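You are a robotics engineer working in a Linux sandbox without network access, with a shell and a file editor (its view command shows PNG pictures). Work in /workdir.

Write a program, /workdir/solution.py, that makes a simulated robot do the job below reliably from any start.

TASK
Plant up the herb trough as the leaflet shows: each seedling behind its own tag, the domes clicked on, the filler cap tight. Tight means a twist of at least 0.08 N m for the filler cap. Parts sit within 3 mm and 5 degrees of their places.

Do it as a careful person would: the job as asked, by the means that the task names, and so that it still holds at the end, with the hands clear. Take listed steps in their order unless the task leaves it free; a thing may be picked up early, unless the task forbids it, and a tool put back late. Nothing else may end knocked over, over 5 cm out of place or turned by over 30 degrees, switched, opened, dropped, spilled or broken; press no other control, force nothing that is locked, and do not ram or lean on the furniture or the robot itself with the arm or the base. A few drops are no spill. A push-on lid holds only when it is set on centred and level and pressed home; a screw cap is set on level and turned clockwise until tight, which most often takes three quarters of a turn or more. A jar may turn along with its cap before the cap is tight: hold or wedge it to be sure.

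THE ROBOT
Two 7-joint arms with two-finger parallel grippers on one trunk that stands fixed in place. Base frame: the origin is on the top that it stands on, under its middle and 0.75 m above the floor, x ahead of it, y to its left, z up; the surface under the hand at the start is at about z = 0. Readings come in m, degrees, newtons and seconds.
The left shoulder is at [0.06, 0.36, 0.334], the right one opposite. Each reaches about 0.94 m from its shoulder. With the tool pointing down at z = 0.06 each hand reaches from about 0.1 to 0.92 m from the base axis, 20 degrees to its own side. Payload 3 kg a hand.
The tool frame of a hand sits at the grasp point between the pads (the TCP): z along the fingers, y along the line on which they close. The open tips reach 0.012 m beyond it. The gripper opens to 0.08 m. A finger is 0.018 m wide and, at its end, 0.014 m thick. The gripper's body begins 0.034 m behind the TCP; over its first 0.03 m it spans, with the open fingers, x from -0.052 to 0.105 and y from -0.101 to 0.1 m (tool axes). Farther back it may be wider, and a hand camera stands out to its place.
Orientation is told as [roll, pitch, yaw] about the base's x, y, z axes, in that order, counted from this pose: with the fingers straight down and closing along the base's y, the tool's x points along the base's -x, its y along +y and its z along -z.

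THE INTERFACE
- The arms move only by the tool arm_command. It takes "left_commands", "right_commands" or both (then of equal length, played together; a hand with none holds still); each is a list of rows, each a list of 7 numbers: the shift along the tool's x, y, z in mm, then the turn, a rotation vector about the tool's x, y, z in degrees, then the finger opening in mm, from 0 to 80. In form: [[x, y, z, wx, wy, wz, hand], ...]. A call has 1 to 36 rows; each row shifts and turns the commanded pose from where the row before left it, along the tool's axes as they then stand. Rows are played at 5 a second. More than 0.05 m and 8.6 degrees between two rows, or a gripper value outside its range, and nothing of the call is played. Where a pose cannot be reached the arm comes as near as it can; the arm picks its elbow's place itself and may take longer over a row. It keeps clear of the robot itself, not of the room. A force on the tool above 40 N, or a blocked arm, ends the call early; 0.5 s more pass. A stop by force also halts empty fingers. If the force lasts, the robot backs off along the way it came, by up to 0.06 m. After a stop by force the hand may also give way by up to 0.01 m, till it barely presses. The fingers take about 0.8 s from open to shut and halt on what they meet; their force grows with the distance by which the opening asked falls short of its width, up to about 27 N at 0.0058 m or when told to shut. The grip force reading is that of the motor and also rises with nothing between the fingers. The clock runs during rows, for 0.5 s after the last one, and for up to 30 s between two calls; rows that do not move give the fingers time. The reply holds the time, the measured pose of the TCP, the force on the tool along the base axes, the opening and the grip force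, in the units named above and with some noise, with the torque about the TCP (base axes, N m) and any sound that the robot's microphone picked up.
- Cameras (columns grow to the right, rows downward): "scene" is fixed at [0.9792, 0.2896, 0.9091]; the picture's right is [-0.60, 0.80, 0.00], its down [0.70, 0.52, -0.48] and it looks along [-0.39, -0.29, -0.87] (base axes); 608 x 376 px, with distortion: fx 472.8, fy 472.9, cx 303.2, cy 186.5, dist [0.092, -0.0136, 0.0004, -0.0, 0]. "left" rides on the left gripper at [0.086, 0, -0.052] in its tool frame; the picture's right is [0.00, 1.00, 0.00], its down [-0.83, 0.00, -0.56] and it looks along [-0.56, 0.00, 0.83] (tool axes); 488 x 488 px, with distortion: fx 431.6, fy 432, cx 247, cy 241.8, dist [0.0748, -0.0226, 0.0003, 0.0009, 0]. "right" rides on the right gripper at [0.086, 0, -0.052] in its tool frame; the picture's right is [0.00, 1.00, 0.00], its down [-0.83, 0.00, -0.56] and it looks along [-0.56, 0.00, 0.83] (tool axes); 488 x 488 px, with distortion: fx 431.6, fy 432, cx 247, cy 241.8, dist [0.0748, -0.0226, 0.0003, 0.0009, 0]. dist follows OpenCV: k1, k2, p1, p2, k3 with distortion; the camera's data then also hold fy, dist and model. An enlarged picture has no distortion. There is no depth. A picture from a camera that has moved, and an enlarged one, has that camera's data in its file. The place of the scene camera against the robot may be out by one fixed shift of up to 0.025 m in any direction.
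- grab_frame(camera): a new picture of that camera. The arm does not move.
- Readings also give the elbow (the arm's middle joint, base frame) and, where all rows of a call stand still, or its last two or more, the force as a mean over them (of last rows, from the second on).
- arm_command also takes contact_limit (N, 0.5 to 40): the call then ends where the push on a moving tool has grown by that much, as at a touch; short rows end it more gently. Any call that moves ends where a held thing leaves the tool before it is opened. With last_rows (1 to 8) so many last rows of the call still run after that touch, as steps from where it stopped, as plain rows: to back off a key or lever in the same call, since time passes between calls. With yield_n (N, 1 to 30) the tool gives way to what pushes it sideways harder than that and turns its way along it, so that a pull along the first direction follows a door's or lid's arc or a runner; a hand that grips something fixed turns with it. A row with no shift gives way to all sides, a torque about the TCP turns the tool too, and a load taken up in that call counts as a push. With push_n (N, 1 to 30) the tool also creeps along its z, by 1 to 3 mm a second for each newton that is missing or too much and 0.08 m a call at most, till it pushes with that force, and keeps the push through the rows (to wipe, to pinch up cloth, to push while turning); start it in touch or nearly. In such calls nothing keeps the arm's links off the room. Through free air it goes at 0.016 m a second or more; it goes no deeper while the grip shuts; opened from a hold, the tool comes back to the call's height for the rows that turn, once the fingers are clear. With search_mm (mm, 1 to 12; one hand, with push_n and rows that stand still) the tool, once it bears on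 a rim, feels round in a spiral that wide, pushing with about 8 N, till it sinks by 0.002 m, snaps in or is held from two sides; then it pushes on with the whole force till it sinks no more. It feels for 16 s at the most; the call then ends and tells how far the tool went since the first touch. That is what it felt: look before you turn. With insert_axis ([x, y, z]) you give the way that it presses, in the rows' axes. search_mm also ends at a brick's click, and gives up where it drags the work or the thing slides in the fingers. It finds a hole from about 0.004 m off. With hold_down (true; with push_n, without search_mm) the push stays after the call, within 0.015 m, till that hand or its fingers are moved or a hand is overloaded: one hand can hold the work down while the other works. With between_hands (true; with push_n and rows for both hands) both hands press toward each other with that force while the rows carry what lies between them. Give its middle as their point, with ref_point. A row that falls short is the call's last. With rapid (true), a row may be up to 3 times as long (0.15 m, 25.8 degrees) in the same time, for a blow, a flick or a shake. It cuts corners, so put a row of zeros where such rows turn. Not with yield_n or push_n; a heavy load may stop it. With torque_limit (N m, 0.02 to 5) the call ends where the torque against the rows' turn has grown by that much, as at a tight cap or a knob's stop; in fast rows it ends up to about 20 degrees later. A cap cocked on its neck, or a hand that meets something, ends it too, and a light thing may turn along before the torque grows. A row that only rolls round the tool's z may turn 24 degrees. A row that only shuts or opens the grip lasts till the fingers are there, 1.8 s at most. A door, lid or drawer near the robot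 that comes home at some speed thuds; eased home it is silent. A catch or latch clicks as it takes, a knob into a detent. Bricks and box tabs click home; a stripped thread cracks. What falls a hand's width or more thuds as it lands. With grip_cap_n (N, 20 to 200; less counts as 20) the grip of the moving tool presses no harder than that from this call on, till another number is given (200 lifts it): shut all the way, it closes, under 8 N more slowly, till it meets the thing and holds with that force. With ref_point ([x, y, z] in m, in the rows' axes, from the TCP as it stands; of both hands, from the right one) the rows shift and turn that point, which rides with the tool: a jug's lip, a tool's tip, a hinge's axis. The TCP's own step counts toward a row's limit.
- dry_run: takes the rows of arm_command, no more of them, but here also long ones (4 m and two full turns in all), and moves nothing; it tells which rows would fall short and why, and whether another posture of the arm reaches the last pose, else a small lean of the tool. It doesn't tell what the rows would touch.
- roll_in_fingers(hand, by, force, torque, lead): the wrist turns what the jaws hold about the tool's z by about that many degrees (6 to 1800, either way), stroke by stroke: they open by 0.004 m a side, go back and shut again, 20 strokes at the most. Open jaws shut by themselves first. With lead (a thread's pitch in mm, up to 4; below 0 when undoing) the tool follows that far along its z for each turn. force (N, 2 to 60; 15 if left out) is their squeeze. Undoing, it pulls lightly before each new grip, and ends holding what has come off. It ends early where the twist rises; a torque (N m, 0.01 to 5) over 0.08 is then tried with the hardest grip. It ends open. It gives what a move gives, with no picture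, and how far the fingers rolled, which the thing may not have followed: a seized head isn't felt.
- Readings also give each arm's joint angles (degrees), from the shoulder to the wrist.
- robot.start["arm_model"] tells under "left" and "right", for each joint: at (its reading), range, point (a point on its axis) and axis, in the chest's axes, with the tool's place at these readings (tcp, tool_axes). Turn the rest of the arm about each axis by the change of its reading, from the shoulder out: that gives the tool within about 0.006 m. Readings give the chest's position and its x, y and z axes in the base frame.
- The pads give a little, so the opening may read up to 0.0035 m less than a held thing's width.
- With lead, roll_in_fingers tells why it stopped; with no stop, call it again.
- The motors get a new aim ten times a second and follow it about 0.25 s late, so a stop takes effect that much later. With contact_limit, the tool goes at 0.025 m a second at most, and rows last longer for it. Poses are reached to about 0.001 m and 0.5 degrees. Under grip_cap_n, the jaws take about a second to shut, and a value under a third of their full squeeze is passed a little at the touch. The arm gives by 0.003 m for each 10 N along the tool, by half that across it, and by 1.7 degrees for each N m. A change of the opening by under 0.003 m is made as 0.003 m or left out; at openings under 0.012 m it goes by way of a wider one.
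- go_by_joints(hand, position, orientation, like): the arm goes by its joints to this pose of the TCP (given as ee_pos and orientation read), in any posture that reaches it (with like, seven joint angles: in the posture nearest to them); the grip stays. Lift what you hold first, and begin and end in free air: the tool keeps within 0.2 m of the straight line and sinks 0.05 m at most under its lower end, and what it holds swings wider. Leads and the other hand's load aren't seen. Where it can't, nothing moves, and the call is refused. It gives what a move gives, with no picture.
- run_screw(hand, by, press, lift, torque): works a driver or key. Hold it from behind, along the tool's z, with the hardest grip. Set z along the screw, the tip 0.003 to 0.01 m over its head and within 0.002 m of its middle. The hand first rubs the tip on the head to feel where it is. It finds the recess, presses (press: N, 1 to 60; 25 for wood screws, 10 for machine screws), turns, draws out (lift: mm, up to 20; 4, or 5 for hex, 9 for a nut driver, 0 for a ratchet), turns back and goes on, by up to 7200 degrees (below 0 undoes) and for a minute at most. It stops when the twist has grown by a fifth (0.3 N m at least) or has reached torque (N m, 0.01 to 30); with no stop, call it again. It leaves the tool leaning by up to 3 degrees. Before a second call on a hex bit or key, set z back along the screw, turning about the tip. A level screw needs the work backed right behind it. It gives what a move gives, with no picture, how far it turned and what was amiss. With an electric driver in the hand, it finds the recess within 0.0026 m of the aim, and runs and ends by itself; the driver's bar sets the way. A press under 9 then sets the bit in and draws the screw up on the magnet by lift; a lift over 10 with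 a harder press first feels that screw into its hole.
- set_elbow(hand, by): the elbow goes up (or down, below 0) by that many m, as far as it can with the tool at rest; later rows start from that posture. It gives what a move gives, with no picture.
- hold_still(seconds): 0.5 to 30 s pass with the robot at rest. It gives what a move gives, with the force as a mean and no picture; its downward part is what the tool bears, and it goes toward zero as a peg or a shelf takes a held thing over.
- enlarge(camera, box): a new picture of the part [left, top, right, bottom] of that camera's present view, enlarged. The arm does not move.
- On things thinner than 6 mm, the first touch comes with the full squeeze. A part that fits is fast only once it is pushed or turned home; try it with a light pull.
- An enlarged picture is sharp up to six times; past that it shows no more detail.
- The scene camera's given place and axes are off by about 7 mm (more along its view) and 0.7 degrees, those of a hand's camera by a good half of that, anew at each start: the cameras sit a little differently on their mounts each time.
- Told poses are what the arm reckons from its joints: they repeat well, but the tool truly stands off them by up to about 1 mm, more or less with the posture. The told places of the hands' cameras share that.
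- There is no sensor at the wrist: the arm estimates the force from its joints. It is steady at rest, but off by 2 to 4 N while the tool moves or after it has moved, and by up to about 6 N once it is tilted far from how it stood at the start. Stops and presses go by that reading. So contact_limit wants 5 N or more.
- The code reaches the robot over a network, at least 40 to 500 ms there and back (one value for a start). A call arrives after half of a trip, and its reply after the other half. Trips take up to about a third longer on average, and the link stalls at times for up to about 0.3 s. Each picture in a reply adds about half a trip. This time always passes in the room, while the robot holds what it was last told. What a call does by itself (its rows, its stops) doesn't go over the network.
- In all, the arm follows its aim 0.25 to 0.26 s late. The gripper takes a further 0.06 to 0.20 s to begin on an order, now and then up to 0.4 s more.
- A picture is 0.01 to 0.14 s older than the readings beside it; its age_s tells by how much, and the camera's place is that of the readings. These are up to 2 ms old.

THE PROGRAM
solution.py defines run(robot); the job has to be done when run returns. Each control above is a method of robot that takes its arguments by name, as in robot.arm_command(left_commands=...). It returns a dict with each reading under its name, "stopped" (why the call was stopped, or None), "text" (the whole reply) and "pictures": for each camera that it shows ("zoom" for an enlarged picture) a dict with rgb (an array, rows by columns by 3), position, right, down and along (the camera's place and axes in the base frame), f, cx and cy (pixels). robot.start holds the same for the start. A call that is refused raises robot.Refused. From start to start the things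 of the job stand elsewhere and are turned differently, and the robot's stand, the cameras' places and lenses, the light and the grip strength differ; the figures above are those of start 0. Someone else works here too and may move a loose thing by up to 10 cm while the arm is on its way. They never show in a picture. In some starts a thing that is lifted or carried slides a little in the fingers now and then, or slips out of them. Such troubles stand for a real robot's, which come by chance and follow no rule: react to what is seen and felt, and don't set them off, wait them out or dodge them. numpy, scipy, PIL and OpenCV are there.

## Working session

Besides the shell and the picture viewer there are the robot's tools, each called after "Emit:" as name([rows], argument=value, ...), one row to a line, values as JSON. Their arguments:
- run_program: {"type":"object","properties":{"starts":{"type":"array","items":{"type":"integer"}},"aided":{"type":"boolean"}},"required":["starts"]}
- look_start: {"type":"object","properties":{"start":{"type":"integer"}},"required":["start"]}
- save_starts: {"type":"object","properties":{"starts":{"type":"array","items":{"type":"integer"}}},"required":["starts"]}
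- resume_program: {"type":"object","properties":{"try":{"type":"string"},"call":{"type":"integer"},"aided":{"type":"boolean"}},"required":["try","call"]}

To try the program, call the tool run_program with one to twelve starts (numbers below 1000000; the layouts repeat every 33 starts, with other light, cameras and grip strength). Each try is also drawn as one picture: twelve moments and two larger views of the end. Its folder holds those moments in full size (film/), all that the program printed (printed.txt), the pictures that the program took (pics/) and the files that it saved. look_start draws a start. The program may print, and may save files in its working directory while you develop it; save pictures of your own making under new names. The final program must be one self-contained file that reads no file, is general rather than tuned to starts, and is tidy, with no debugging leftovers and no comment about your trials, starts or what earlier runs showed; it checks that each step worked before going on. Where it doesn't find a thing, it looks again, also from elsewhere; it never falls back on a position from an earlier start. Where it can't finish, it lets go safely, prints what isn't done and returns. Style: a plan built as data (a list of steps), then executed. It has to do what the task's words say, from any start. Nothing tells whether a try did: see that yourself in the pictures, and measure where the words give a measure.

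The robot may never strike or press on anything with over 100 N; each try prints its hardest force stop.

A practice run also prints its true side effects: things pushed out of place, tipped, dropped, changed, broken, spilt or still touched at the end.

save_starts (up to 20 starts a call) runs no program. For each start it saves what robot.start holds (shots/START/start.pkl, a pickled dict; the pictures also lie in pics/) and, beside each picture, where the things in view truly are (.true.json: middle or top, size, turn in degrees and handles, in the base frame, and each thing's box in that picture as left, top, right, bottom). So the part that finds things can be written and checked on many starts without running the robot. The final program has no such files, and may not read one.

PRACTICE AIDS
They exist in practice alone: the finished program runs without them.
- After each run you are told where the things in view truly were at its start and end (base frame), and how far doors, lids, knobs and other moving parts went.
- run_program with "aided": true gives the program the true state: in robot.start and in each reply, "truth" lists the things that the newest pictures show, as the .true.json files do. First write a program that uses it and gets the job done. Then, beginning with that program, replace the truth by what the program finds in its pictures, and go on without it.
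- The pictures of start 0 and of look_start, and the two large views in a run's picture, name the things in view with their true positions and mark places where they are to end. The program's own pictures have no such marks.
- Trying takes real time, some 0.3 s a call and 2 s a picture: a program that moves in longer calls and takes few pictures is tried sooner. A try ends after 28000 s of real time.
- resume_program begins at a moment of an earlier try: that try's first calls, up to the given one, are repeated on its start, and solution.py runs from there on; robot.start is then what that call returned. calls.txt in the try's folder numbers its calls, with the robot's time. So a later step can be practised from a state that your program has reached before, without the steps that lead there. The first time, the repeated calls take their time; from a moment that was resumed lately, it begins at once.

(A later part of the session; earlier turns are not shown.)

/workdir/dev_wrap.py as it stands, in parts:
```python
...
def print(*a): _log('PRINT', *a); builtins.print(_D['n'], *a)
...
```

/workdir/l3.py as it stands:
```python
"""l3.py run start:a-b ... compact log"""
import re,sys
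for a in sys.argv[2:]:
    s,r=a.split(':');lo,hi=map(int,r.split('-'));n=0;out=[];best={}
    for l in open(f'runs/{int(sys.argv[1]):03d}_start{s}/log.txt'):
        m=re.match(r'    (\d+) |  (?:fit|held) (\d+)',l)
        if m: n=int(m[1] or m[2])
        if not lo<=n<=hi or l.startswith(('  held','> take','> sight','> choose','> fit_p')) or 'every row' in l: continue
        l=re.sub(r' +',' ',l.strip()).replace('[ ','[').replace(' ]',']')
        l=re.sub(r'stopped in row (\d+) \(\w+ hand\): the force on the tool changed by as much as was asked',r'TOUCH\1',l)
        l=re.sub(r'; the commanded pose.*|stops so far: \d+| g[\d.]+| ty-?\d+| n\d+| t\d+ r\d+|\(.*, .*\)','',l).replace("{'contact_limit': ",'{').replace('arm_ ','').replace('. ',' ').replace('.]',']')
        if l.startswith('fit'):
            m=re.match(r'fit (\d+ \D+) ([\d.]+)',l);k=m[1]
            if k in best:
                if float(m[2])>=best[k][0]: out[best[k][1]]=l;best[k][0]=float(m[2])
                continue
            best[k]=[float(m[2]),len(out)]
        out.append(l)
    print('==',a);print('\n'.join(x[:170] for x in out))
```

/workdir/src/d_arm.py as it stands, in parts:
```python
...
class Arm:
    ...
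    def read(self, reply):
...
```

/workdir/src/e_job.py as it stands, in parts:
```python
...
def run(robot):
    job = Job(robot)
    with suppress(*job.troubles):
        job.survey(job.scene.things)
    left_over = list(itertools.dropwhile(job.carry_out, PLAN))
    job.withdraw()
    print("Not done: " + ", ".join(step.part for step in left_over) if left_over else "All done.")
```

Emit:
run_program(starts=[1,3,6,7,10,16], aided=true)

```text
start 1: the program ran to its end; ended at 3405 s after 1496 calls; force stops 0; side effects: none; picture: runs/063_start1/film.png
truly, at the start (base frame, m): herb trough middle [0.511, -0.012, 0.031], turned 94.0 degrees; pot deck middle [0.495, -0.427, 0.025], turned 17.0 degrees; wick pot middle [0.666, -0.019, 0.027], turned -61.0 degrees; basil seedling middle [0.539, 0.303, 0.036], turned 81.0 degrees; basil tag middle [0.632, 0.374, 0.025], turned 81.0 degrees; wick pot middle [0.535, -0.285, 0.032], turned 95.0 degrees; chive seedling middle [0.546, 0.395, 0.038], turned -113.0 degrees; chive tag middle [0.605, 0.206, 0.025], turned 81.0 degrees; wick pot middle [0.449, -0.279, 0.032], turned 68.0 degrees; red kale seedling middle [0.526, 0.219, 0.035], turned 81.0 degrees; red kale tag middle [0.618, 0.29, 0.025], turned 81.0 degrees; filler cap middle [0.529, -0.217, 0.013], turned 95.0 degrees; clear dome middle [0.432, 0.234, 0.047], turned 81.0 degrees; clear dome middle [0.445, 0.318, 0.047], turned 81.0 degrees; clear dome middle [0.459, 0.402, 0.047], turned 81.0 degrees; parts tray middle [0.529, 0.304, 0.012], turned 81.0 degrees
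truly, at the end (base frame, m): herb trough middle [0.511, -0.012, 0.031], turned 94.0 degrees; pot deck middle [0.51, -0.013, 0.067], turned 94.0 degrees; wick pot middle [0.65, 0.1, 0.027], turned 8.0 degrees; basil seedling middle [0.539, 0.303, 0.036], turned 81.0 degrees; basil tag middle [0.583, 0.031, 0.002], turned 154.0 degrees; wick pot middle [0.535, -0.285, 0.032], turned 95.0 degrees; chive seedling middle [0.546, 0.395, 0.038], turned -113.0 degrees; chive tag middle [0.549, -0.023, 0.078], turned 94.0 degrees; wick pot middle [0.449, -0.279, 0.032], turned 68.0 degrees; red kale seedling middle [0.661, -0.03, 0.03], turned -23.0 degrees; red kale tag middle [0.481, 0.15, 0.002], turned -175.0 degrees; filler cap middle [0.529, -0.217, 0.013], turned 95.0 degrees; clear dome middle [0.52, 0.221, 0.047], turned 33.0 degrees; clear dome middle [0.445, 0.318, 0.047], turned 81.0 degrees; clear dome middle [0.459, 0.401, 0.047], turned 81.0 degrees; orange walking shorts middle [0.259, 0.672, 0.028], its own corners (two of the hem, then the upper outer ends) [[0.222, 0.696, 0.001], [0.229, 0.602, 0.001], [0.215, 0.589, 0.044], [0.194, 0.715, 0.011]], the middle of its top edge [0.249, 0.589, 0.051], 22% lying open
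77 DEV DROP 8 front z46
80 basil tag: dropped
240 basil tag: the basil tag is out of reach
405 basil tag: the basil tag is out of reach
570 basil tag: the basil tag is out of reach
734 basil tag: the basil tag is out of reach
735 FAILED 8
752 DEV DROP 9 front z56
755 chive tag: dropped
825 DEV DROP 10 left z56
828 red kale tag: dropped
1005 red kale tag: the red kale tag is out of reach
1168 red kale tag: the red kale tag is out of reach
1330 red kale tag: the red kale tag is out of reach
1492 red kale tag: the red kale tag is out of reach
1493 FAILED 10
1496 All done.

start 3: the program ran to its end; ended at 3955 s after 1612 calls; force stops 0; side effects: none; picture: runs/063_start3/film.png
truly, at the start (base frame, m): herb trough middle [0.456, -0.047, 0.031], turned 84.0 degrees; pot deck middle [0.484, -0.424, 0.025], turned -177.0 degrees; wick pot middle [0.574, -0.235, 0.032], turned 152.0 degrees; basil seedling middle [0.523, 0.258, 0.036], turned 82.0 degrees; basil tag middle [0.615, 0.331, 0.025], turned 82.0 degrees; wick pot middle [0.478, -0.318, 0.032], turned 93.0 degrees; chive seedling middle [0.536, 0.343, 0.038], turned 82.0 degrees; chive tag middle [0.59, 0.163, 0.025], turned 82.0 degrees; wick pot middle [0.384, -0.311, 0.032], turned -94.0 degrees; red kale seedling middle [0.511, 0.174, 0.035], turned 82.0 degrees; red kale tag middle [0.602, 0.247, 0.025], turned 82.0 degrees; filler cap middle [0.459, -0.249, 0.013], turned 128.0 degrees; clear dome middle [0.417, 0.188, 0.047], turned 82.0 degrees; clear dome middle [0.429, 0.272, 0.047], turned 82.0 degrees; clear dome middle [0.442, 0.356, 0.047], turned 82.0 degrees; parts tray middle [0.513, 0.26, 0.012], turned 82.0 degrees
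truly, at the end (base frame, m): herb trough middle [0.456, -0.047, 0.031], turned 84.0 degrees; pot deck middle [0.457, -0.047, 0.067], turned 84.0 degrees; wick pot middle [0.56, -0.26, 0.032], turned 125.0 degrees; basil seedling middle [0.522, 0.258, 0.036], turned 82.0 degrees; basil tag middle [0.49, 0.115, 0.009], turned -92.0 degrees; wick pot middle [0.478, -0.318, 0.032], turned 93.0 degrees; chive seedling middle [0.535, 0.343, 0.038], turned 82.0 degrees; chive tag middle [0.534, -0.125, 0.002], turned -97.0 degrees; wick pot middle [0.384, -0.311, 0.032], turned -94.0 degrees; red kale seedling middle [0.592, 0.039, 0.03], turned -30.0 degrees; red kale tag middle [0.5, -0.001, 0.07], turned 84.0 degrees; filler cap middle [0.46, -0.249, 0.013], turned 128.0 degrees; clear dome middle [0.45, 0.179, 0.047], turned 95.0 degrees; clear dome middle [0.429, 0.272, 0.047], turned 82.0 degrees; clear dome middle [0.441, 0.356, 0.047], turned 82.0 degrees; folded shorts middle [0.519, 0.672, 0.024], turned 89.0 degrees
72 DEV DROP 8 left z44
75 basil tag: dropped
250 basil tag: the basil tag is out of reach
412 basil tag: the basil tag is out of reach
574 basil tag: the basil tag is out of reach
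736 basil tag: the basil tag is out of reach
737 FAILED 8
755 DEV DROP 9 front z46
758 chive tag: dropped
919 chive tag: the chive tag is out of reach
1078 chive tag: the chive tag is out of reach
1239 chive tag: the chive tag is out of reach
1398 chive tag: the chive tag is out of reach
1399 FAILED 9
1417 DEV DROP 10 front z56
1420 red kale tag: dropped
1546 red kale tag: the red kale tag is out of reach
1612 All done.

start 6: the program ran to its end; ended at 872 s after 311 calls; force stops 0; side effects: none; picture: runs/063_start6/film.png
truly, at the start (base frame, m): herb trough middle [0.51, -0.076, 0.031], turned 84.0 degrees; pot deck middle [0.559, -0.531, 0.023], turned 174.0 degrees; wick pot middle [0.672, -0.204, 0.027], turned 4.0 degrees; basil seedling middle [0.597, 0.227, 0.036], turned 81.0 degrees; basil tag middle [0.689, 0.299, 0.025], turned 81.0 degrees; wick pot middle [0.519, -0.362, 0.032], turned 86.0 degrees; chive seedling middle [0.61, 0.311, 0.038], turned 81.0 degrees; chive tag middle [0.664, 0.131, 0.025], turned 81.0 degrees; wick pot middle [0.407, -0.324, 0.032], turned -120.0 degrees; red kale seedling middle [0.567, 0.133, 0.035], turned 48.0 degrees; red kale tag middle [0.676, 0.215, 0.025], turned 81.0 degrees; filler cap middle [0.523, -0.293, 0.013], turned 86.0 degrees; clear dome middle [0.491, 0.157, 0.047], turned 81.0 degrees; clear dome middle [0.503, 0.241, 0.047], turned 81.0 degrees; clear dome middle [0.516, 0.325, 0.047], turned 81.0 degrees; parts tray middle [0.587, 0.229, 0.012], turned 81.0 degrees
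truly, at the end (base frame, m): herb trough middle [0.51, -0.076, 0.031], turned 84.0 degrees; pot deck middle [0.511, -0.075, 0.067], turned 84.0 degrees; wick pot middle [0.493, -0.164, 0.048], turned -81.0 degrees; basil seedling middle [0.597, 0.227, 0.036], turned 81.0 degrees; basil tag middle [0.689, 0.299, 0.025], turned 81.0 degrees; wick pot middle [0.5, -0.094, 0.048], turned 103.0 degrees; chive seedling middle [0.61, 0.311, 0.038], turned 81.0 degrees; chive tag middle [0.664, 0.131, 0.025], turned 81.0 degrees; wick pot middle [0.372, -0.177, 0.023], turned -11.0 degrees; red kale seedling middle [0.567, 0.133, 0.035], turned 48.0 degrees; red kale tag middle [0.676, 0.215, 0.025], turned 81.0 degrees; filler cap middle [0.515, 0.033, 0.069], turned 172.0 degrees; clear dome middle [0.491, 0.157, 0.047], turned 81.0 degrees; clear dome middle [0.503, 0.241, 0.047], turned 81.0 degrees; clear dome middle [0.516, 0.325, 0.047], turned 81.0 degrees; orange walking shorts middle [0.336, 0.619, 0.028], its own corners (two of the hem, then the upper outer ends) [[0.302, 0.646, 0.001], [0.3, 0.552, 0.001], [0.285, 0.54, 0.044], [0.276, 0.668, 0.011]], the middle of its top edge [0.319, 0.538, 0.051], 22% lying open
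82 DEV DROP 1 right z68
85 filler cap: dropped
207 DEV DROP 3 back z50
210 pot: dropped
249 pot: the pot is out of reach
264 pot: the pot is out of reach
279 pot: the pot is out of reach
293 pot: the pot is out of reach
308 pot: the pot is out of reach
311 Not done: pot, basil seedling, chive seedling, red kale seedling, basil tag, chive tag, red kale tag, dome, dome, dome

start 7: the program ran to its end; ended at 1250 s after 415 calls; force stops 0; side effects: none; picture: runs/063_start7/film.png
truly, at the start (base frame, m): herb trough middle [0.489, 0.003, 0.031], turned 93.0 degrees; pot deck middle [0.419, -0.398, 0.025], turned 4.0 degrees; wick pot middle [0.645, -0.035, 0.027], turned -175.0 degrees; basil seedling middle [0.527, 0.313, 0.036], turned 88.0 degrees; basil tag middle [0.61, 0.395, 0.025], turned 88.0 degrees; wick pot middle [0.514, -0.276, 0.032], turned 87.0 degrees; chive seedling middle [0.53, 0.398, 0.038], turned 88.0 degrees; chive tag middle [0.605, 0.225, 0.025], turned 88.0 degrees; wick pot middle [0.438, -0.199, 0.032], turned 66.0 degrees; red kale seedling middle [0.538, 0.245, 0.035], turned 142.0 degrees; red kale tag middle [0.607, 0.31, 0.025], turned 88.0 degrees; filler cap middle [0.517, -0.207, 0.013], turned 87.0 degrees; clear dome middle [0.43, 0.23, 0.047], turned 88.0 degrees; clear dome middle [0.432, 0.315, 0.047], turned 88.0 degrees; clear dome middle [0.435, 0.4, 0.047], turned 88.0 degrees; parts tray middle [0.517, 0.313, 0.012], turned 88.0 degrees
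truly, at the end (base frame, m): herb trough middle [0.489, 0.003, 0.031], turned 93.0 degrees; pot deck middle [0.49, 0.002, 0.067], turned 93.0 degrees; wick pot middle [0.488, -0.087, 0.048], turned -152.0 degrees; basil seedling middle [0.527, 0.313, 0.036], turned 88.0 degrees; basil tag middle [0.61, 0.395, 0.025], turned 88.0 degrees; wick pot middle [0.483, -0.018, 0.048], turned 91.0 degrees; chive seedling middle [0.53, 0.398, 0.038], turned 88.0 degrees; chive tag middle [0.605, 0.225, 0.025], turned 88.0 degrees; wick pot middle [0.491, -0.159, 0.027], turned -78.0 degrees; red kale seedling middle [0.538, 0.245, 0.035], turned 142.0 degrees; red kale tag middle [0.607, 0.31, 0.025], turned 88.0 degrees; filler cap middle [0.475, 0.11, 0.069], turned -61.0 degrees; clear dome middle [0.43, 0.23, 0.047], turned 88.0 degrees; clear dome middle [0.432, 0.315, 0.047], turned 88.0 degrees; clear dome middle [0.435, 0.4, 0.047], turned 88.0 degrees; folded shorts middle [0.508, 0.709, 0.024], turned 91.0 degrees
84 DEV DROP 1 front z90
87 filler cap: dropped
193 DEV DROP 3 right z48
196 pot: dropped
237 pot: the pot is out of reach
255 pot: the pot is out of reach
279 pot: the pot is out of reach
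357 pot: the pot is out of reach
411 pot: the pot is out of reach
415 Not done: pot, basil seedling, chive seedling, red kale seedling, basil tag, chive tag, red kale tag, dome, dome, dome

start 10: the program ran to its end; ended at 1239 s after 567 calls; force stops 0; side effects: none; picture: runs/063_start10/film.png
truly, at the start (base frame, m): herb trough middle [0.556, -0.093, 0.031], turned 87.0 degrees; pot deck middle [0.623, -0.528, 0.024], turned 171.0 degrees; wick pot middle [0.722, -0.229, 0.027], turned -58.0 degrees; basil seedling middle [0.56, 0.242, 0.036], turned 105.0 degrees; basil tag middle [0.616, 0.344, 0.025], turned 105.0 degrees; wick pot middle [0.564, -0.375, 0.032], turned 102.0 degrees; chive seedling middle [0.54, 0.305, 0.038], turned -130.0 degrees; chive tag middle [0.659, 0.18, 0.025], turned 105.0 degrees; wick pot middle [0.452, -0.408, 0.032], turned 161.0 degrees; red kale seedling middle [0.594, 0.146, 0.035], turned -3.0 degrees; red kale tag middle [0.637, 0.262, 0.025], turned 105.0 degrees; filler cap middle [0.549, -0.307, 0.013], turned 102.0 degrees; clear dome middle [0.489, 0.135, 0.047], turned 105.0 degrees; clear dome middle [0.468, 0.218, 0.047], turned 105.0 degrees; clear dome middle [0.446, 0.3, 0.047], turned 105.0 degrees; parts tray middle [0.55, 0.239, 0.012], turned 105.0 degrees
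truly, at the end (base frame, m): herb trough middle [0.556, -0.093, 0.031], turned 87.0 degrees; pot deck middle [0.556, -0.094, 0.067], turned 87.0 degrees; wick pot middle [0.544, -0.183, 0.048], turned -34.0 degrees; basil seedling middle [0.544, -0.183, 0.079], turned -63.0 degrees; basil tag middle [0.616, 0.344, 0.025], turned 105.0 degrees; wick pot middle [0.547, -0.114, 0.048], turned 125.0 degrees; chive seedling middle [0.548, -0.114, 0.081], turned 26.0 degrees; chive tag middle [0.659, 0.18, 0.025], turned 105.0 degrees; wick pot middle [0.55, -0.044, 0.048], turned -130.0 degrees; red kale seedling middle [0.55, -0.043, 0.078], turned -11.0 degrees; red kale tag middle [0.637, 0.262, 0.025], turned 105.0 degrees; filler cap middle [0.549, -0.307, 0.013], turned 102.0 degrees; clear dome middle [0.489, 0.135, 0.047], turned 105.0 degrees; clear dome middle [0.468, 0.218, 0.047], turned 105.0 degrees; clear dome middle [0.446, 0.3, 0.047], turned 105.0 degrees; orange walking shorts middle [0.261, 0.567, 0.028], its own corners (two of the hem, then the upper outer ends) [[0.223, 0.589, 0.001], [0.234, 0.495, 0.001], [0.22, 0.482, 0.044], [0.194, 0.607, 0.011]], the middle of its top edge [0.254, 0.483, 0.051], 22% lying open
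117 pot: the pot is not where it was
168 DEV DROP 5 left z56
171 basil seedling: dropped
335 DEV DROP 6 front z68
338 chive seedling: dropped
342 chive seedling: the chive seedling has slipped out of the fingers
419 DEV DROP 7 back z70
422 red kale seedling: dropped
567 All done.

start 16: the program ran to its end; ended at 5238 s after 1143 calls; force stops 0; side effects: none; picture: runs/063_start16/film.png
truly, at the start (base frame, m): herb trough middle [0.525, 0.012, 0.031], turned 85.0 degrees; pot deck middle [0.464, -0.424, 0.025], turned -159.0 degrees; wick pot middle [0.631, -0.28, 0.032], turned 89.0 degrees; basil seedling middle [0.508, 0.329, 0.036], turned 86.0 degrees; basil tag middle [0.594, 0.409, 0.025], turned 86.0 degrees; wick pot middle [0.541, -0.279, 0.032], turned 89.0 degrees; chive seedling middle [0.514, 0.414, 0.038], turned 86.0 degrees; chive tag middle [0.582, 0.239, 0.025], turned 86.0 degrees; wick pot middle [0.656, -0.066, 0.027], turned 76.0 degrees; red kale seedling middle [0.502, 0.263, 0.035], turned -145.0 degrees; red kale tag middle [0.588, 0.324, 0.025], turned 86.0 degrees; filler cap middle [0.542, -0.21, 0.013], turned 89.0 degrees; clear dome middle [0.408, 0.251, 0.047], turned 86.0 degrees; clear dome middle [0.413, 0.336, 0.047], turned 86.0 degrees; clear dome middle [0.419, 0.421, 0.047], turned 86.0 degrees; folded shorts middle [0.481, 0.713, 0.024], turned 94.0 degrees
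truly, at the end (base frame, m): herb trough middle [0.525, 0.012, 0.031], turned 85.0 degrees; pot deck middle [0.526, 0.011, 0.067], turned 85.0 degrees; wick pot middle [0.522, 0.061, 0.048], turned 146.0 degrees; basil seedling middle [0.508, 0.329, 0.036], turned 86.0 degrees; basil tag middle [0.594, 0.409, 0.025], turned 86.0 degrees; wick pot middle [0.516, -0.009, 0.048], turned 115.0 degrees; chive seedling middle [0.514, 0.414, 0.038], turned 86.0 degrees; chive tag middle [0.582, 0.239, 0.025], turned 86.0 degrees; wick pot middle [0.51, -0.078, 0.048], turned -22.0 degrees; red kale seedling middle [0.502, 0.263, 0.035], turned -145.0 degrees; red kale tag middle [0.588, 0.324, 0.025], turned 86.0 degrees; filler cap middle [0.542, -0.21, 0.013], turned 89.0 degrees; clear dome middle [0.489, 0.183, 0.039], turned -27.0 degrees; clear dome middle [0.51, -0.078, 0.105], turned -5.0 degrees; clear dome middle [0.516, -0.009, 0.105], turned -105.0 degrees; folded shorts middle [0.481, 0.713, 0.024], turned 94.0 degrees
145 DEV DROP 11 left z66
148 dome: dropped
194 DEV DROP 12 back z66
197 dome: dropped
398 DEV DROP 13 left z66
401 dome: dropped
545 dome: the dome is not to be seen
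719 dome: the dome is not to be seen
949 dome: the dome is not to be seen
1140 dome: the dome is not to be seen
1140 FAILED 13
1143 All done.
```

```bash
cd /workdir; python l3.py 63 1:780-812 1:80-125 | cut -c1-150
```

```text
== 1:780-812
780 r 7 {8} [674.6 -56.9 12.5] [0.1 1.5 -84.4] F [-3.1 0.3 4.8] w20.5 j-16
781 r 3 [674.5 -56.7 12.5] [0 1.5 -84.4] F [-3.6 0.9 4.5] w6.8 j-16
782 r 6 {30} [674.2 -56.6 32.9] [0.1 1.5 -84.4] F [0.6 1.7 -1.3] w6.8 j-17
783 r 3 [674.2 -57 55.8] [0.1 1.5 -84.4] F [-0.1 1.7 -0.5] w6.8 j-18
fit 784 chive tag 0.90 0.09 [673.6 -51.5 45.7] y5.6 l[91.2 8.9] d [-0 0 -0.2] ERR [-0.5 -1.4 0.1] tt90
> hand_over right
785 r 36 [532.3 -56.1 234.3] [12.6 -39.9 70.7] F [2.7 0.5 -2] w6.8 j29
786 r 10 [519.6 -55.7 250.1] [-0.1 -44.9 89.8] F [0.2 0.6 -3.4] w6.8 j30
fit 787 chive tag 0.90 0.09 [519.8 -52 239] y179.6 l[-45.3 0.2] d [-0 0.1 -0.1] ERR [-0.2 0.5 0.4] tt44
788 l 21 [517.9 65.9 354.1] [-45.1 0.1 -0.8] F [2.6 0.3 1] w20.2 j7
789 l 6 [520.4 12.6 303.3] [-45.1 0.1 -0.3] F [3.9 1.4 0.9] w20.2 j11
fit 790 chive tag 0.99 0.91 [519.9 -53.1 238.8] y179.2 l[-45.3 -0.5] d [0.3 -0.2 -0.1] ERR [-0.3 -0.6 0.2] tt44
791 l 8 {8} [519.9 -10.5 281.2] [-45.1 -0.9 0.2] F [4.1 0.7 0.9] w20.2 j13
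fit 792 chive tag 0.99 0.84 [519.5 -52.2 238.3] y178.7 l[-43.6 -0.3] d [-0.1 0.1 -0.1] ERR [-0.6 -0.1 0.1] tt44
793 l 7 {8} [518 -27.3 264.2] [-43.6 -1.5 -0.8] F [2.5 0 2.4] w20.2 j14
794 l 3 [518 -27.3 264.2] [-43.6 -1.4 -0.7] F [2.6 0 2.8] w2.5 j14
795 r 3 [519.7 -55.9 249.9] [-0.2 -44.9 89.8] F [0.9 0.8 -2.9] w19.8 j30
796 r 5 [518.5 -120.1 314.1] [-0.2 -44.9 89.8] F [3 1.2 -5] w19.8 j24
fit 797 chive tag 0.96 0.32 [528.6 -52.3 238.5] y-175.8 l[-43.1 -16.2] d [-0.5 -1 -0.7] ERR [3.8 -0.5 -0.3] tt44
798 r 30 [400.1 -558.1 358.9] [0.2 0 0] F [0.2 1.8 -0.9] w19.8 j16
> set_in left chive tag
800 l 31 [551.6 -27.4 131.6] [-0.3 14 -86.2] F [0 -1.3 1.9] w2.5 j4
fit 801 chive tag 1.00 0.32 [551.1 -29 94.7] y93.5 l[-0.3 0.4] d [-0.2 -0 0] ERR [0.3 -3.9 -1.3] tt15
fit 801 deck 0.99 0.38 [511.6 -11.3 60.9] y94.0 l[-0 0.1] d [0.1 -0 -0.2] ERR [-0.4 -0.3 0.9] tt0
802 l 3 [551.5 -27.6 110.4] [0.3 14.4 -85.5] F [-0.5 -0.8 1.6] w2.5 j4
fit 803 chive tag 1.00 0.31 [551.7 -28.8 73.5] y93.8 l[0.2 -0.3] d [0 0.1 -0.1] ERR [0.6 -3.8 -1.5] tt15
fit 803 deck 0.99 0.26 [511.9 -11.4 60.8] y93.9 l[-0.1 0.1] d [0.3 -0.1 -0.1] ERR [-0.1 -0.4 0.8] tt0
804 l 14 {6} [551.5 -27.8 104.8] [0.3 14.4 -85.5] F [-0.2 -0.8 1.7] w2.5 j4 TOUCH12
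805 l 3 {'push_n': 10, 'search_mm': 4} [549.1 -24.1 96.5] [0.2 14.7 -85.7] F [0.5 0.2 2] w2.5 j4 the left tool went since the first touch: [-0.0027, 0
806 l 11 {14} [549.5 -24.4 96.6] [0.2 14.7 -85.7] F [0 -1.2 1.5] w2.5 j4 TOUCH7
807 l 3 [549.5 -24.4 96.5] [0.2 14.7 -85.7] F [0.4 -1.1 0.6] w12.2 j4
808 l 4 [549.1 -24.2 156.5] [0.2 14.7 -85.7] F [0.2 -1.4 0] w12.2 j5
> check_seated left chive tag chive tag
fit 809 deck 0.98 0.50 [510.6 -12.9 60.6] y94.0 l[-0 0.1] d [-1.4 -1.5 -0.2] ERR [0.6 0.1 0.6] tt0
fit 809 chive tag 0.77 0.87 [549.9 -30 51.5] y94.1 l[-0.1 -0.3] d [0.1 0.3 -0] ERR [0.8 -6.9 -7.5] tt30
STEP 10 red kale tag call 809
SAVE c809
810 l 26 [661.6 284.4 233.7] [0.4 34.3 -6.7] F [1.8 -2.7 0.9] w79.6 j-11
> inspect red kale tag
== 1:80-125
80 l 3 [595.5 21.2 115.6] [-16.5 42.5 6.5] F [3.4 -1.3 0.5] w0.0 j2
PRINT basil tag: dropped
> recover
81 l 4 [595.5 21.2 166.5] [-16.5 42.5 6.5] F [5 -1.4 0] w0.0 j2
fit 82 basil tag 0.00 0.37 [578.1 9.5 144.5] y-166.4 l[-22.4 34.7] d [-0 -0 -0] ERR [6.6 -14.7 156.8] tt90
83 l 25 [401.5 560.7 358.1] [-0.4 -0.4 -0.3] F [1.1 0.2 -0.7] w0.0 j-24
84 r 24 [546.5 13.7 247.2] [0.1 34.2 37.4] F [0.3 -0.2 -0.4] w79.9 j26
fit 85 deck 0.99 0.99 [511.5 -11.2 61.1] y93.9 l[-0 0.1] d [-0.3 0 0.1] ERR [-0.5 -0.2 1.1] tt0
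SAVE c85
86 go_b r 0 {'hand': 'right', 'position': [0.5466605173252146, 0.013455156275147111, 0.2470855452715921], 'orientation': [0.08020366851859646, 34.2209
87 r 24 [399.7 -557.1 359.6] [0 -0.1 -0.3] F [-1.2 -0.2 -0.9] w79.9 j-29
88 l 24 [575.1 6.7 234.8] [0.2 24.2 -34.6] F [1.1 -1 0.6] w79.9 j10
scene basil tag [576.3 9.3 8] y-166.9 l[-23.2 38.7]
scene basil tag [631.2 373.7 6.1] y80.8 l[-0 0]
90 l 8 [516.3 49.1 325.1] [-0.1 14.2 -34.2] F [1.9 -0.5 -0.1] w79.9 j11
92 l 7 [553.3 25.3 410.9] [-0.3 23.9 -34] F [1.4 -1.6 0.1] w79.9 j11
> inspect basil tag
94 l 12 [589.7 21.1 181.5] [0 25.1 -47.6] F [0.2 -0.6 2] w79.9 j8
96 l 23 [543.2 12.1 147.8] [-0.1 -0.3 28] F [2 -0.3 0.1] w79.9 j-1
98 l 33 [602.6 68.8 147.7] [-0.2 0.1 -122.2] F [1.1 -0.2 -0.7] w79.9 j23
100 l 22 [567.4 46.9 260] [-0.1 20.2 -47.5] F [0.5 -1.2 0] w79.9 j13
fit 95 basil tag 0.88 1.00 [573.2 14.2 0.2] y154.5 l[-78 38.7] d [0 -0 0] ERR [-0.4 0.2 -0.8] tt90
> make_room basil tag
> coax basil tag
> coax basil tag
> coax basil tag
> coax basil tag
102 l 23 [399.2 558 358.2] [-0.6 0.1 0.1] F [1.5 0.2 1.1] w79.9 j-19
> pick right pot at45.5 lean0
105 go_b r 0 {'hand': 'right', 'position': [0.3997, -0.5571, 0.3596], 'orientation': [0.0, -0.09999999999999377, -0.30000000000000004], 'like': [-26.2
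106 r 26 [667 -18.2 114.2] [-0.3 0.3 35] F [0.1 -0.4 0] w61.9 j16
fit 107 pot 0.97 1.00 [665.6 -19 0.6] y34.9 l[-0.5 0.9] d [-0.1 -0 0] ERR [-0.1 0.2 0.1] tt0
108 r 9 {8} [666.1 -18.7 81.3] [0.1 0.1 35.5] F [0.1 -1.9 0.9] w61.9 j15
fit 109 pot 0.88 1.00 [665.9 -18.8 0.6] y33.8 l[-0.2 0.4] d [-0.1 -0 -0] ERR [0.1 0.2 0.1] tt0
110 r 6 {8} [665.6 -18.5 58.5] [0.1 0 35] F [1.2 -0.2 0.4] w61.9 j14
111 r 3 [665.7 -18.7 58.6] [0.1 0 35] F [1.1 -0.2 0.4] w48.6 j14
112 r 6 {30} [665.6 -19 81.1] [0.1 0 35] F [0 -0.3 -1.8] w48.6 j15
113 r 3 [665.6 -18.7 103.6] [0.1 0 34.9] F [0.3 -0.4 -1.7] w48.6 j15
fit 114 pot 0.84 0.91 [666.2 -18.1 45.5] y34.9 l[0.1 0.3] d [0.1 0.6 -0.1] ERR [0.3 -0.2 1] tt0
> set_down right
115 r 7 [638.6 -81.1 97.6] [-0.1 0.1 29.9] F [-0.4 -0.1 -1.6] w48.6 j14
fit 116 pot 0.78 0.91 [639 -80.6 39.6] y29.8 l[-0.1 0.3] d [0.2 0.1 -0.2] ERR [0.1 0.5 0.1] tt0
117 r 3 [639.4 -81.1 72.7] [-0.3 -0.4 29.9] F [-0.1 0.6 0.9] w48.6 j13
fit 118 pot 0.74 0.91 [640.7 -80.5 14.4] y29.8 l[-0.1 -0.2] d [-0 0 -3] ERR [-0.4 0.6 -0.1] tt1
119 r 2 [638.5 -80.9 73.8] [-0.3 -0.4 29.9] F [-0.7 -0.3 0.8] w48.6 j13
120 r 18 {6} [638.9 -81.4 58.6] [-0.3 -0.4 29.9] F [-0.5 -2 3] w48.6 j13
121 r 3 [638.9 -81.3 57.8] [-0.6 -0.7 29.9] F [0.4 -2.8 0.9] w58.7 j13
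122 r 4 [638.9 -81.7 138.1] [-0.6 -0.8 29.9] F [0.1 0.1 -1.1] w58.7 j15
123 r 24 [399.9 -556.7 360.7] [0.1 0.3 -0.3] F [0.8 0.2 -1.1] w58.7 j-8
124 l 24 [575.4 13.4 236] [0.3 24 -33.6] F [1.9 -0.8 1.6] w79.9 j15
scene pot [639.2 -80.8 0.8] y28.9 l[-0 0.5]
> inspect basil tag
```

```bash
cd /workdir && cat > t_cx.py <<'E'
"""t_cx.py run start [n]: coax moves"""
import re,sys,subprocess
L=subprocess.run(['python','l3.py',sys.argv[1],sys.argv[2]+':'+(sys.argv[3] if len(sys.argv)>3 else '0-9999')],capture_output=True,text=True).stdout.split('\n')
for i,l in enumerate(L):
    if '{5}' in l: print(l[:120]);print(L[i+1][:120])
    if l.startswith('> make_room'): print(L[i-1][:120])
    if l.startswith(('> pick','PRINT')): print(l[:100])
E
python t_cx.py 63 1 80-245; python t_cx.py 63 1 828-1010;  python t_cx.py 63 3 75-250; python t_cx.py 63 3 1420-1600; python - <<'P'
import glob,re,collections,numpy as np
r=collections.defaultdict(list)
for f in glob.glob('runs/05[36]*/log.txt'):
    L=open(f).read().split('\n')
    for i,l in enumerate(L):
        if l.startswith('STEP') or 'All done' in l:
            for k in range(i-1,max(i-8,0),-1):
                m=re.match(r'  fit \d+ (\D+) ([\d.]+)',L[k])
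                if m: r[m[1]].append(float(m[2]));break
for k,v in r.items(): print(k,len(v),np.sort(v)[:8])
P
```

```text
PRINT basil tag: dropped
fit 95 basil tag 0.88 1.00 [573.2 14.2 0.2] y154.5 l[-78 38.7] d [0 -0 0] ERR [-0.4 0.2 -0.8] tt90
> pick right pot at45.5 lean0
fit 127 basil tag 0.89 1.00 [573.3 14.3 -0.3] y153.9 l[-78.2 38.6] d [-0 0 -0] ERR [-0.3 0.3 -1.3] tt90
136 l 27 {5} [603.8 41.8 18.3] [0.1 35.2 15.2] F [2.4 -0.8 1.4] w0.0 j-3 TOUCH17
137 l 21 {9} [653.5 31.8 17.3] [0.1 35.2 15.2] F [1.5 -1 1] w0.0 j-3
fit 142 basil tag 0.90 1.00 [574.4 13.7 0] y154.5 l[-78.1 38.8] d [0 -0 0] ERR [-0.1 -0.3 -1] tt90
> pick right pot at45.5 lean0
fit 175 basil tag 0.91 1.00 [574.5 13.8 0.2] y154.4 l[-77.8 38.6] d [-0 0 0] ERR [-0.1 -0.2 -0.7] tt90
> pick left pot at45.5 lean0
fit 204 basil tag 0.91 1.00 [574.5 13.8 -0.2] y154.3 l[-77.9 38.7] d [-0 -0 -0] ERR [-0 -0.2 -1.2] tt90
> pick left pot at45.5 lean0
PRINT basil tag: the basil tag is out of reach
PRINT red kale tag: dropped
fit 840 red kale tag 0.80 1.00 [482.9 131 1.6] y-175.0 l[-90 -8.5] d [0.3 -0.5 3.7] ERR [0.1 -0.1 -0.5] tt90
> pick left red kale seedling at28.5 lean0
fit 883 red kale tag 0.81 1.00 [482.7 131 1.8] y-174.5 l[-90 -8.4] d [0 -0 -0] ERR [-0 -0.1 -0.4] tt90
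> pick left dome at72 lean25
fit 912 red kale tag 0.85 1.00 [482.7 131 1.4] y-174.4 l[-89.3 -8.1] d [-0 0 -0] ERR [0 -0.1 -0.5] tt90
> pick left dome at72 lean25
fit 941 red kale tag 0.81 1.00 [482.8 131.2 1.8] y-174.6 l[-89.9 -8.2] d [-0 -1.3 5.5] ERR [0 0.1 -0.3] tt90
> pick left dome at72 lean25
fit 970 red kale tag 0.83 1.00 [482.8 131 1.7] y-174.4 l[-89.7 -8.3] d [-0 0 0] ERR [0 -0.1 -0.3] tt90
> pick left dome at72 lean25
PRINT red kale tag: the red kale tag is out of reach
PRINT basil tag: dropped
fit 88 basil tag 0.77 1.00 [509.2 115.7 9.4] y-113.0 l[-2 -92.4] d [-3.1 1.8 7.9] ERR [0.3 0.1 -1.4] tt93
> pick left red kale seedling at28.5 lean0
fit 121 basil tag 0.79 1.00 [509.2 115.4 9.6] y-113.2 l[-2.2 -92.4] d [0.3 0.3 1.2] ERR [0.3 -0.2 -1.2] tt93
> pick left red kale seedling at28.5 lean0
fit 156 basil tag 0.75 1.00 [509.3 115.8 9.5] y-112.9 l[-1.6 -92] d [0 0 -0] ERR [0.3 0.1 -1.1] tt93
> pick left dome at72 lean0
fit 185 basil tag 0.79 1.00 [509.2 115.4 9.6] y-113.3 l[-2.4 -92.4] d [0.2 0 0.8] ERR [0.2 -0.1 -0.2] tt93
> pick left dome at72 lean0
fit 214 basil tag 0.75 1.00 [509.2 115.6 9.5] y-112.5 l[-1.4 -92.4] d [-0 0 -0] ERR [0.2 -0.1 -0.2] tt93
> pick left dome at72 lean0
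PRINT basil tag: the basil tag is out of reach
PRINT red kale tag: dropped
fit 1431 red kale tag 0.89 1.00 [536.5 -89.6 1.2] y-5.3 l[84.8 -1.7] d [-0.1 -0 -0.4] ERR [1.1 -0.6 -0.1] tt86
> pick left red kale seedling at28.5 lean0
fit 1483 red kale tag 0.90 1.00 [536.5 -89.4 2.2] y-5.6 l[86.1 -2.2] d [-0 0 0] ERR [1 -0.3 0.5] tt86
1492 r 28 {5} [520.6 -125.6 20.3] [0 35.1 0] F [-1.8 1.3 0.3] w0.0 j-0 TOUCH22
1493 r 20 {9} [568.8 -129.7 20.5] [-0.1 35.1 0] F [-3.3 0.2 0.2] w0.0 j-1
fit 1498 red kale tag 0.85 1.00 [540.5 -88.7 1.7] y-1.1 l[85.8 3.4] d [0 0 0] ERR [0.3 0.4 0.1] tt86
1506 r 28 {5} [526.1 -127.2 20.5] [0.2 34.9 0.2] F [-1 1.3 2] w0.0 j1 TOUCH19
1507 r 21 {9} [575.7 -118.6 18.8] [0.2 34.9 0.1] F [-0.7 0.9 0.3] w0.0 j1
fit 1512 red kale tag 0.85 1.00 [542.3 -87.4 1.1] y0.5 l[85.4 5] d [-0 0 0] ERR [0.5 -0.3 -0.5] tt86
1520 r 27 {5} [526.9 -130.9 19.1] [-0.1 15.2 -14.8] F [-2.5 0.4 2.5] w0.0 j2 TOUCH19
1521 r 21 {9} [555.2 -88.6 18.5] [-0.2 15.2 -14.8] F [-0.7 0.6 0.3] w0.0 j2
fit 1526 red kale tag 0.87 0.97 [556.5 -67.3 2.6] y-0.6 l[91.1 0.9] d [-0 -0 0] ERR [0.7 -0.3 0.2] tt90
1534 r 27 {5} [543.5 -87.6 16.6] [0 14.9 -15.1] F [-3 1.7 2.2] w0.0 j3 TOUCH19
1535 r 21 {9} [584.5 -115.7 16.5] [0.1 14.9 -15] F [-2.2 2.9 4.1] w0.0 j2
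PRINT red kale tag: the red kale tag is out of reach
fit 1553 red kale tag 0.89 1.00 [588.8 -87.8 1.9] y-0.8 l[90.4 -0] d [0 -0 -0] ERR [0.8 0.2 -0.3] tt90
1561 r 28 {5} [572.3 -110.9 14.8] [-0.2 0.1 -179.9] F [-0.6 2 1.8] w0.0 j20 TOUCH17
1562 r 21 {9} [622.7 -114.7 14.8] [-0.2 0.1 -179.8] F [-3.9 2.3 6.2] w0.0 j20
> pick left red kale tag at-3 lean90
deck 24 [0.94 0.94 0.95 0.96 0.97 0.97 0.97 0.97]
filler cap 24 [0.9  0.9  0.93 0.95 0.96 0.96 0.96 0.96]
pot 72 [0.86 0.88 0.88 0.88 0.88 0.88 0.89 0.89]
basil seedling 72 [0.57 0.63 0.68 0.69 0.7  0.72 0.72 0.73]
basil tag 24 [0.86 0.9  0.92 0.93 0.94 0.94 0.94 0.95]
chive tag 24 [0.91 0.93 0.94 0.96 0.96 0.96 0.96 0.96]
red kale tag 24 [0.92 0.93 0.94 0.94 0.94 0.94 0.95 0.95]
dome 72 [0.77 0.8  0.81 0.81 0.82 0.82 0.82 0.83]
```

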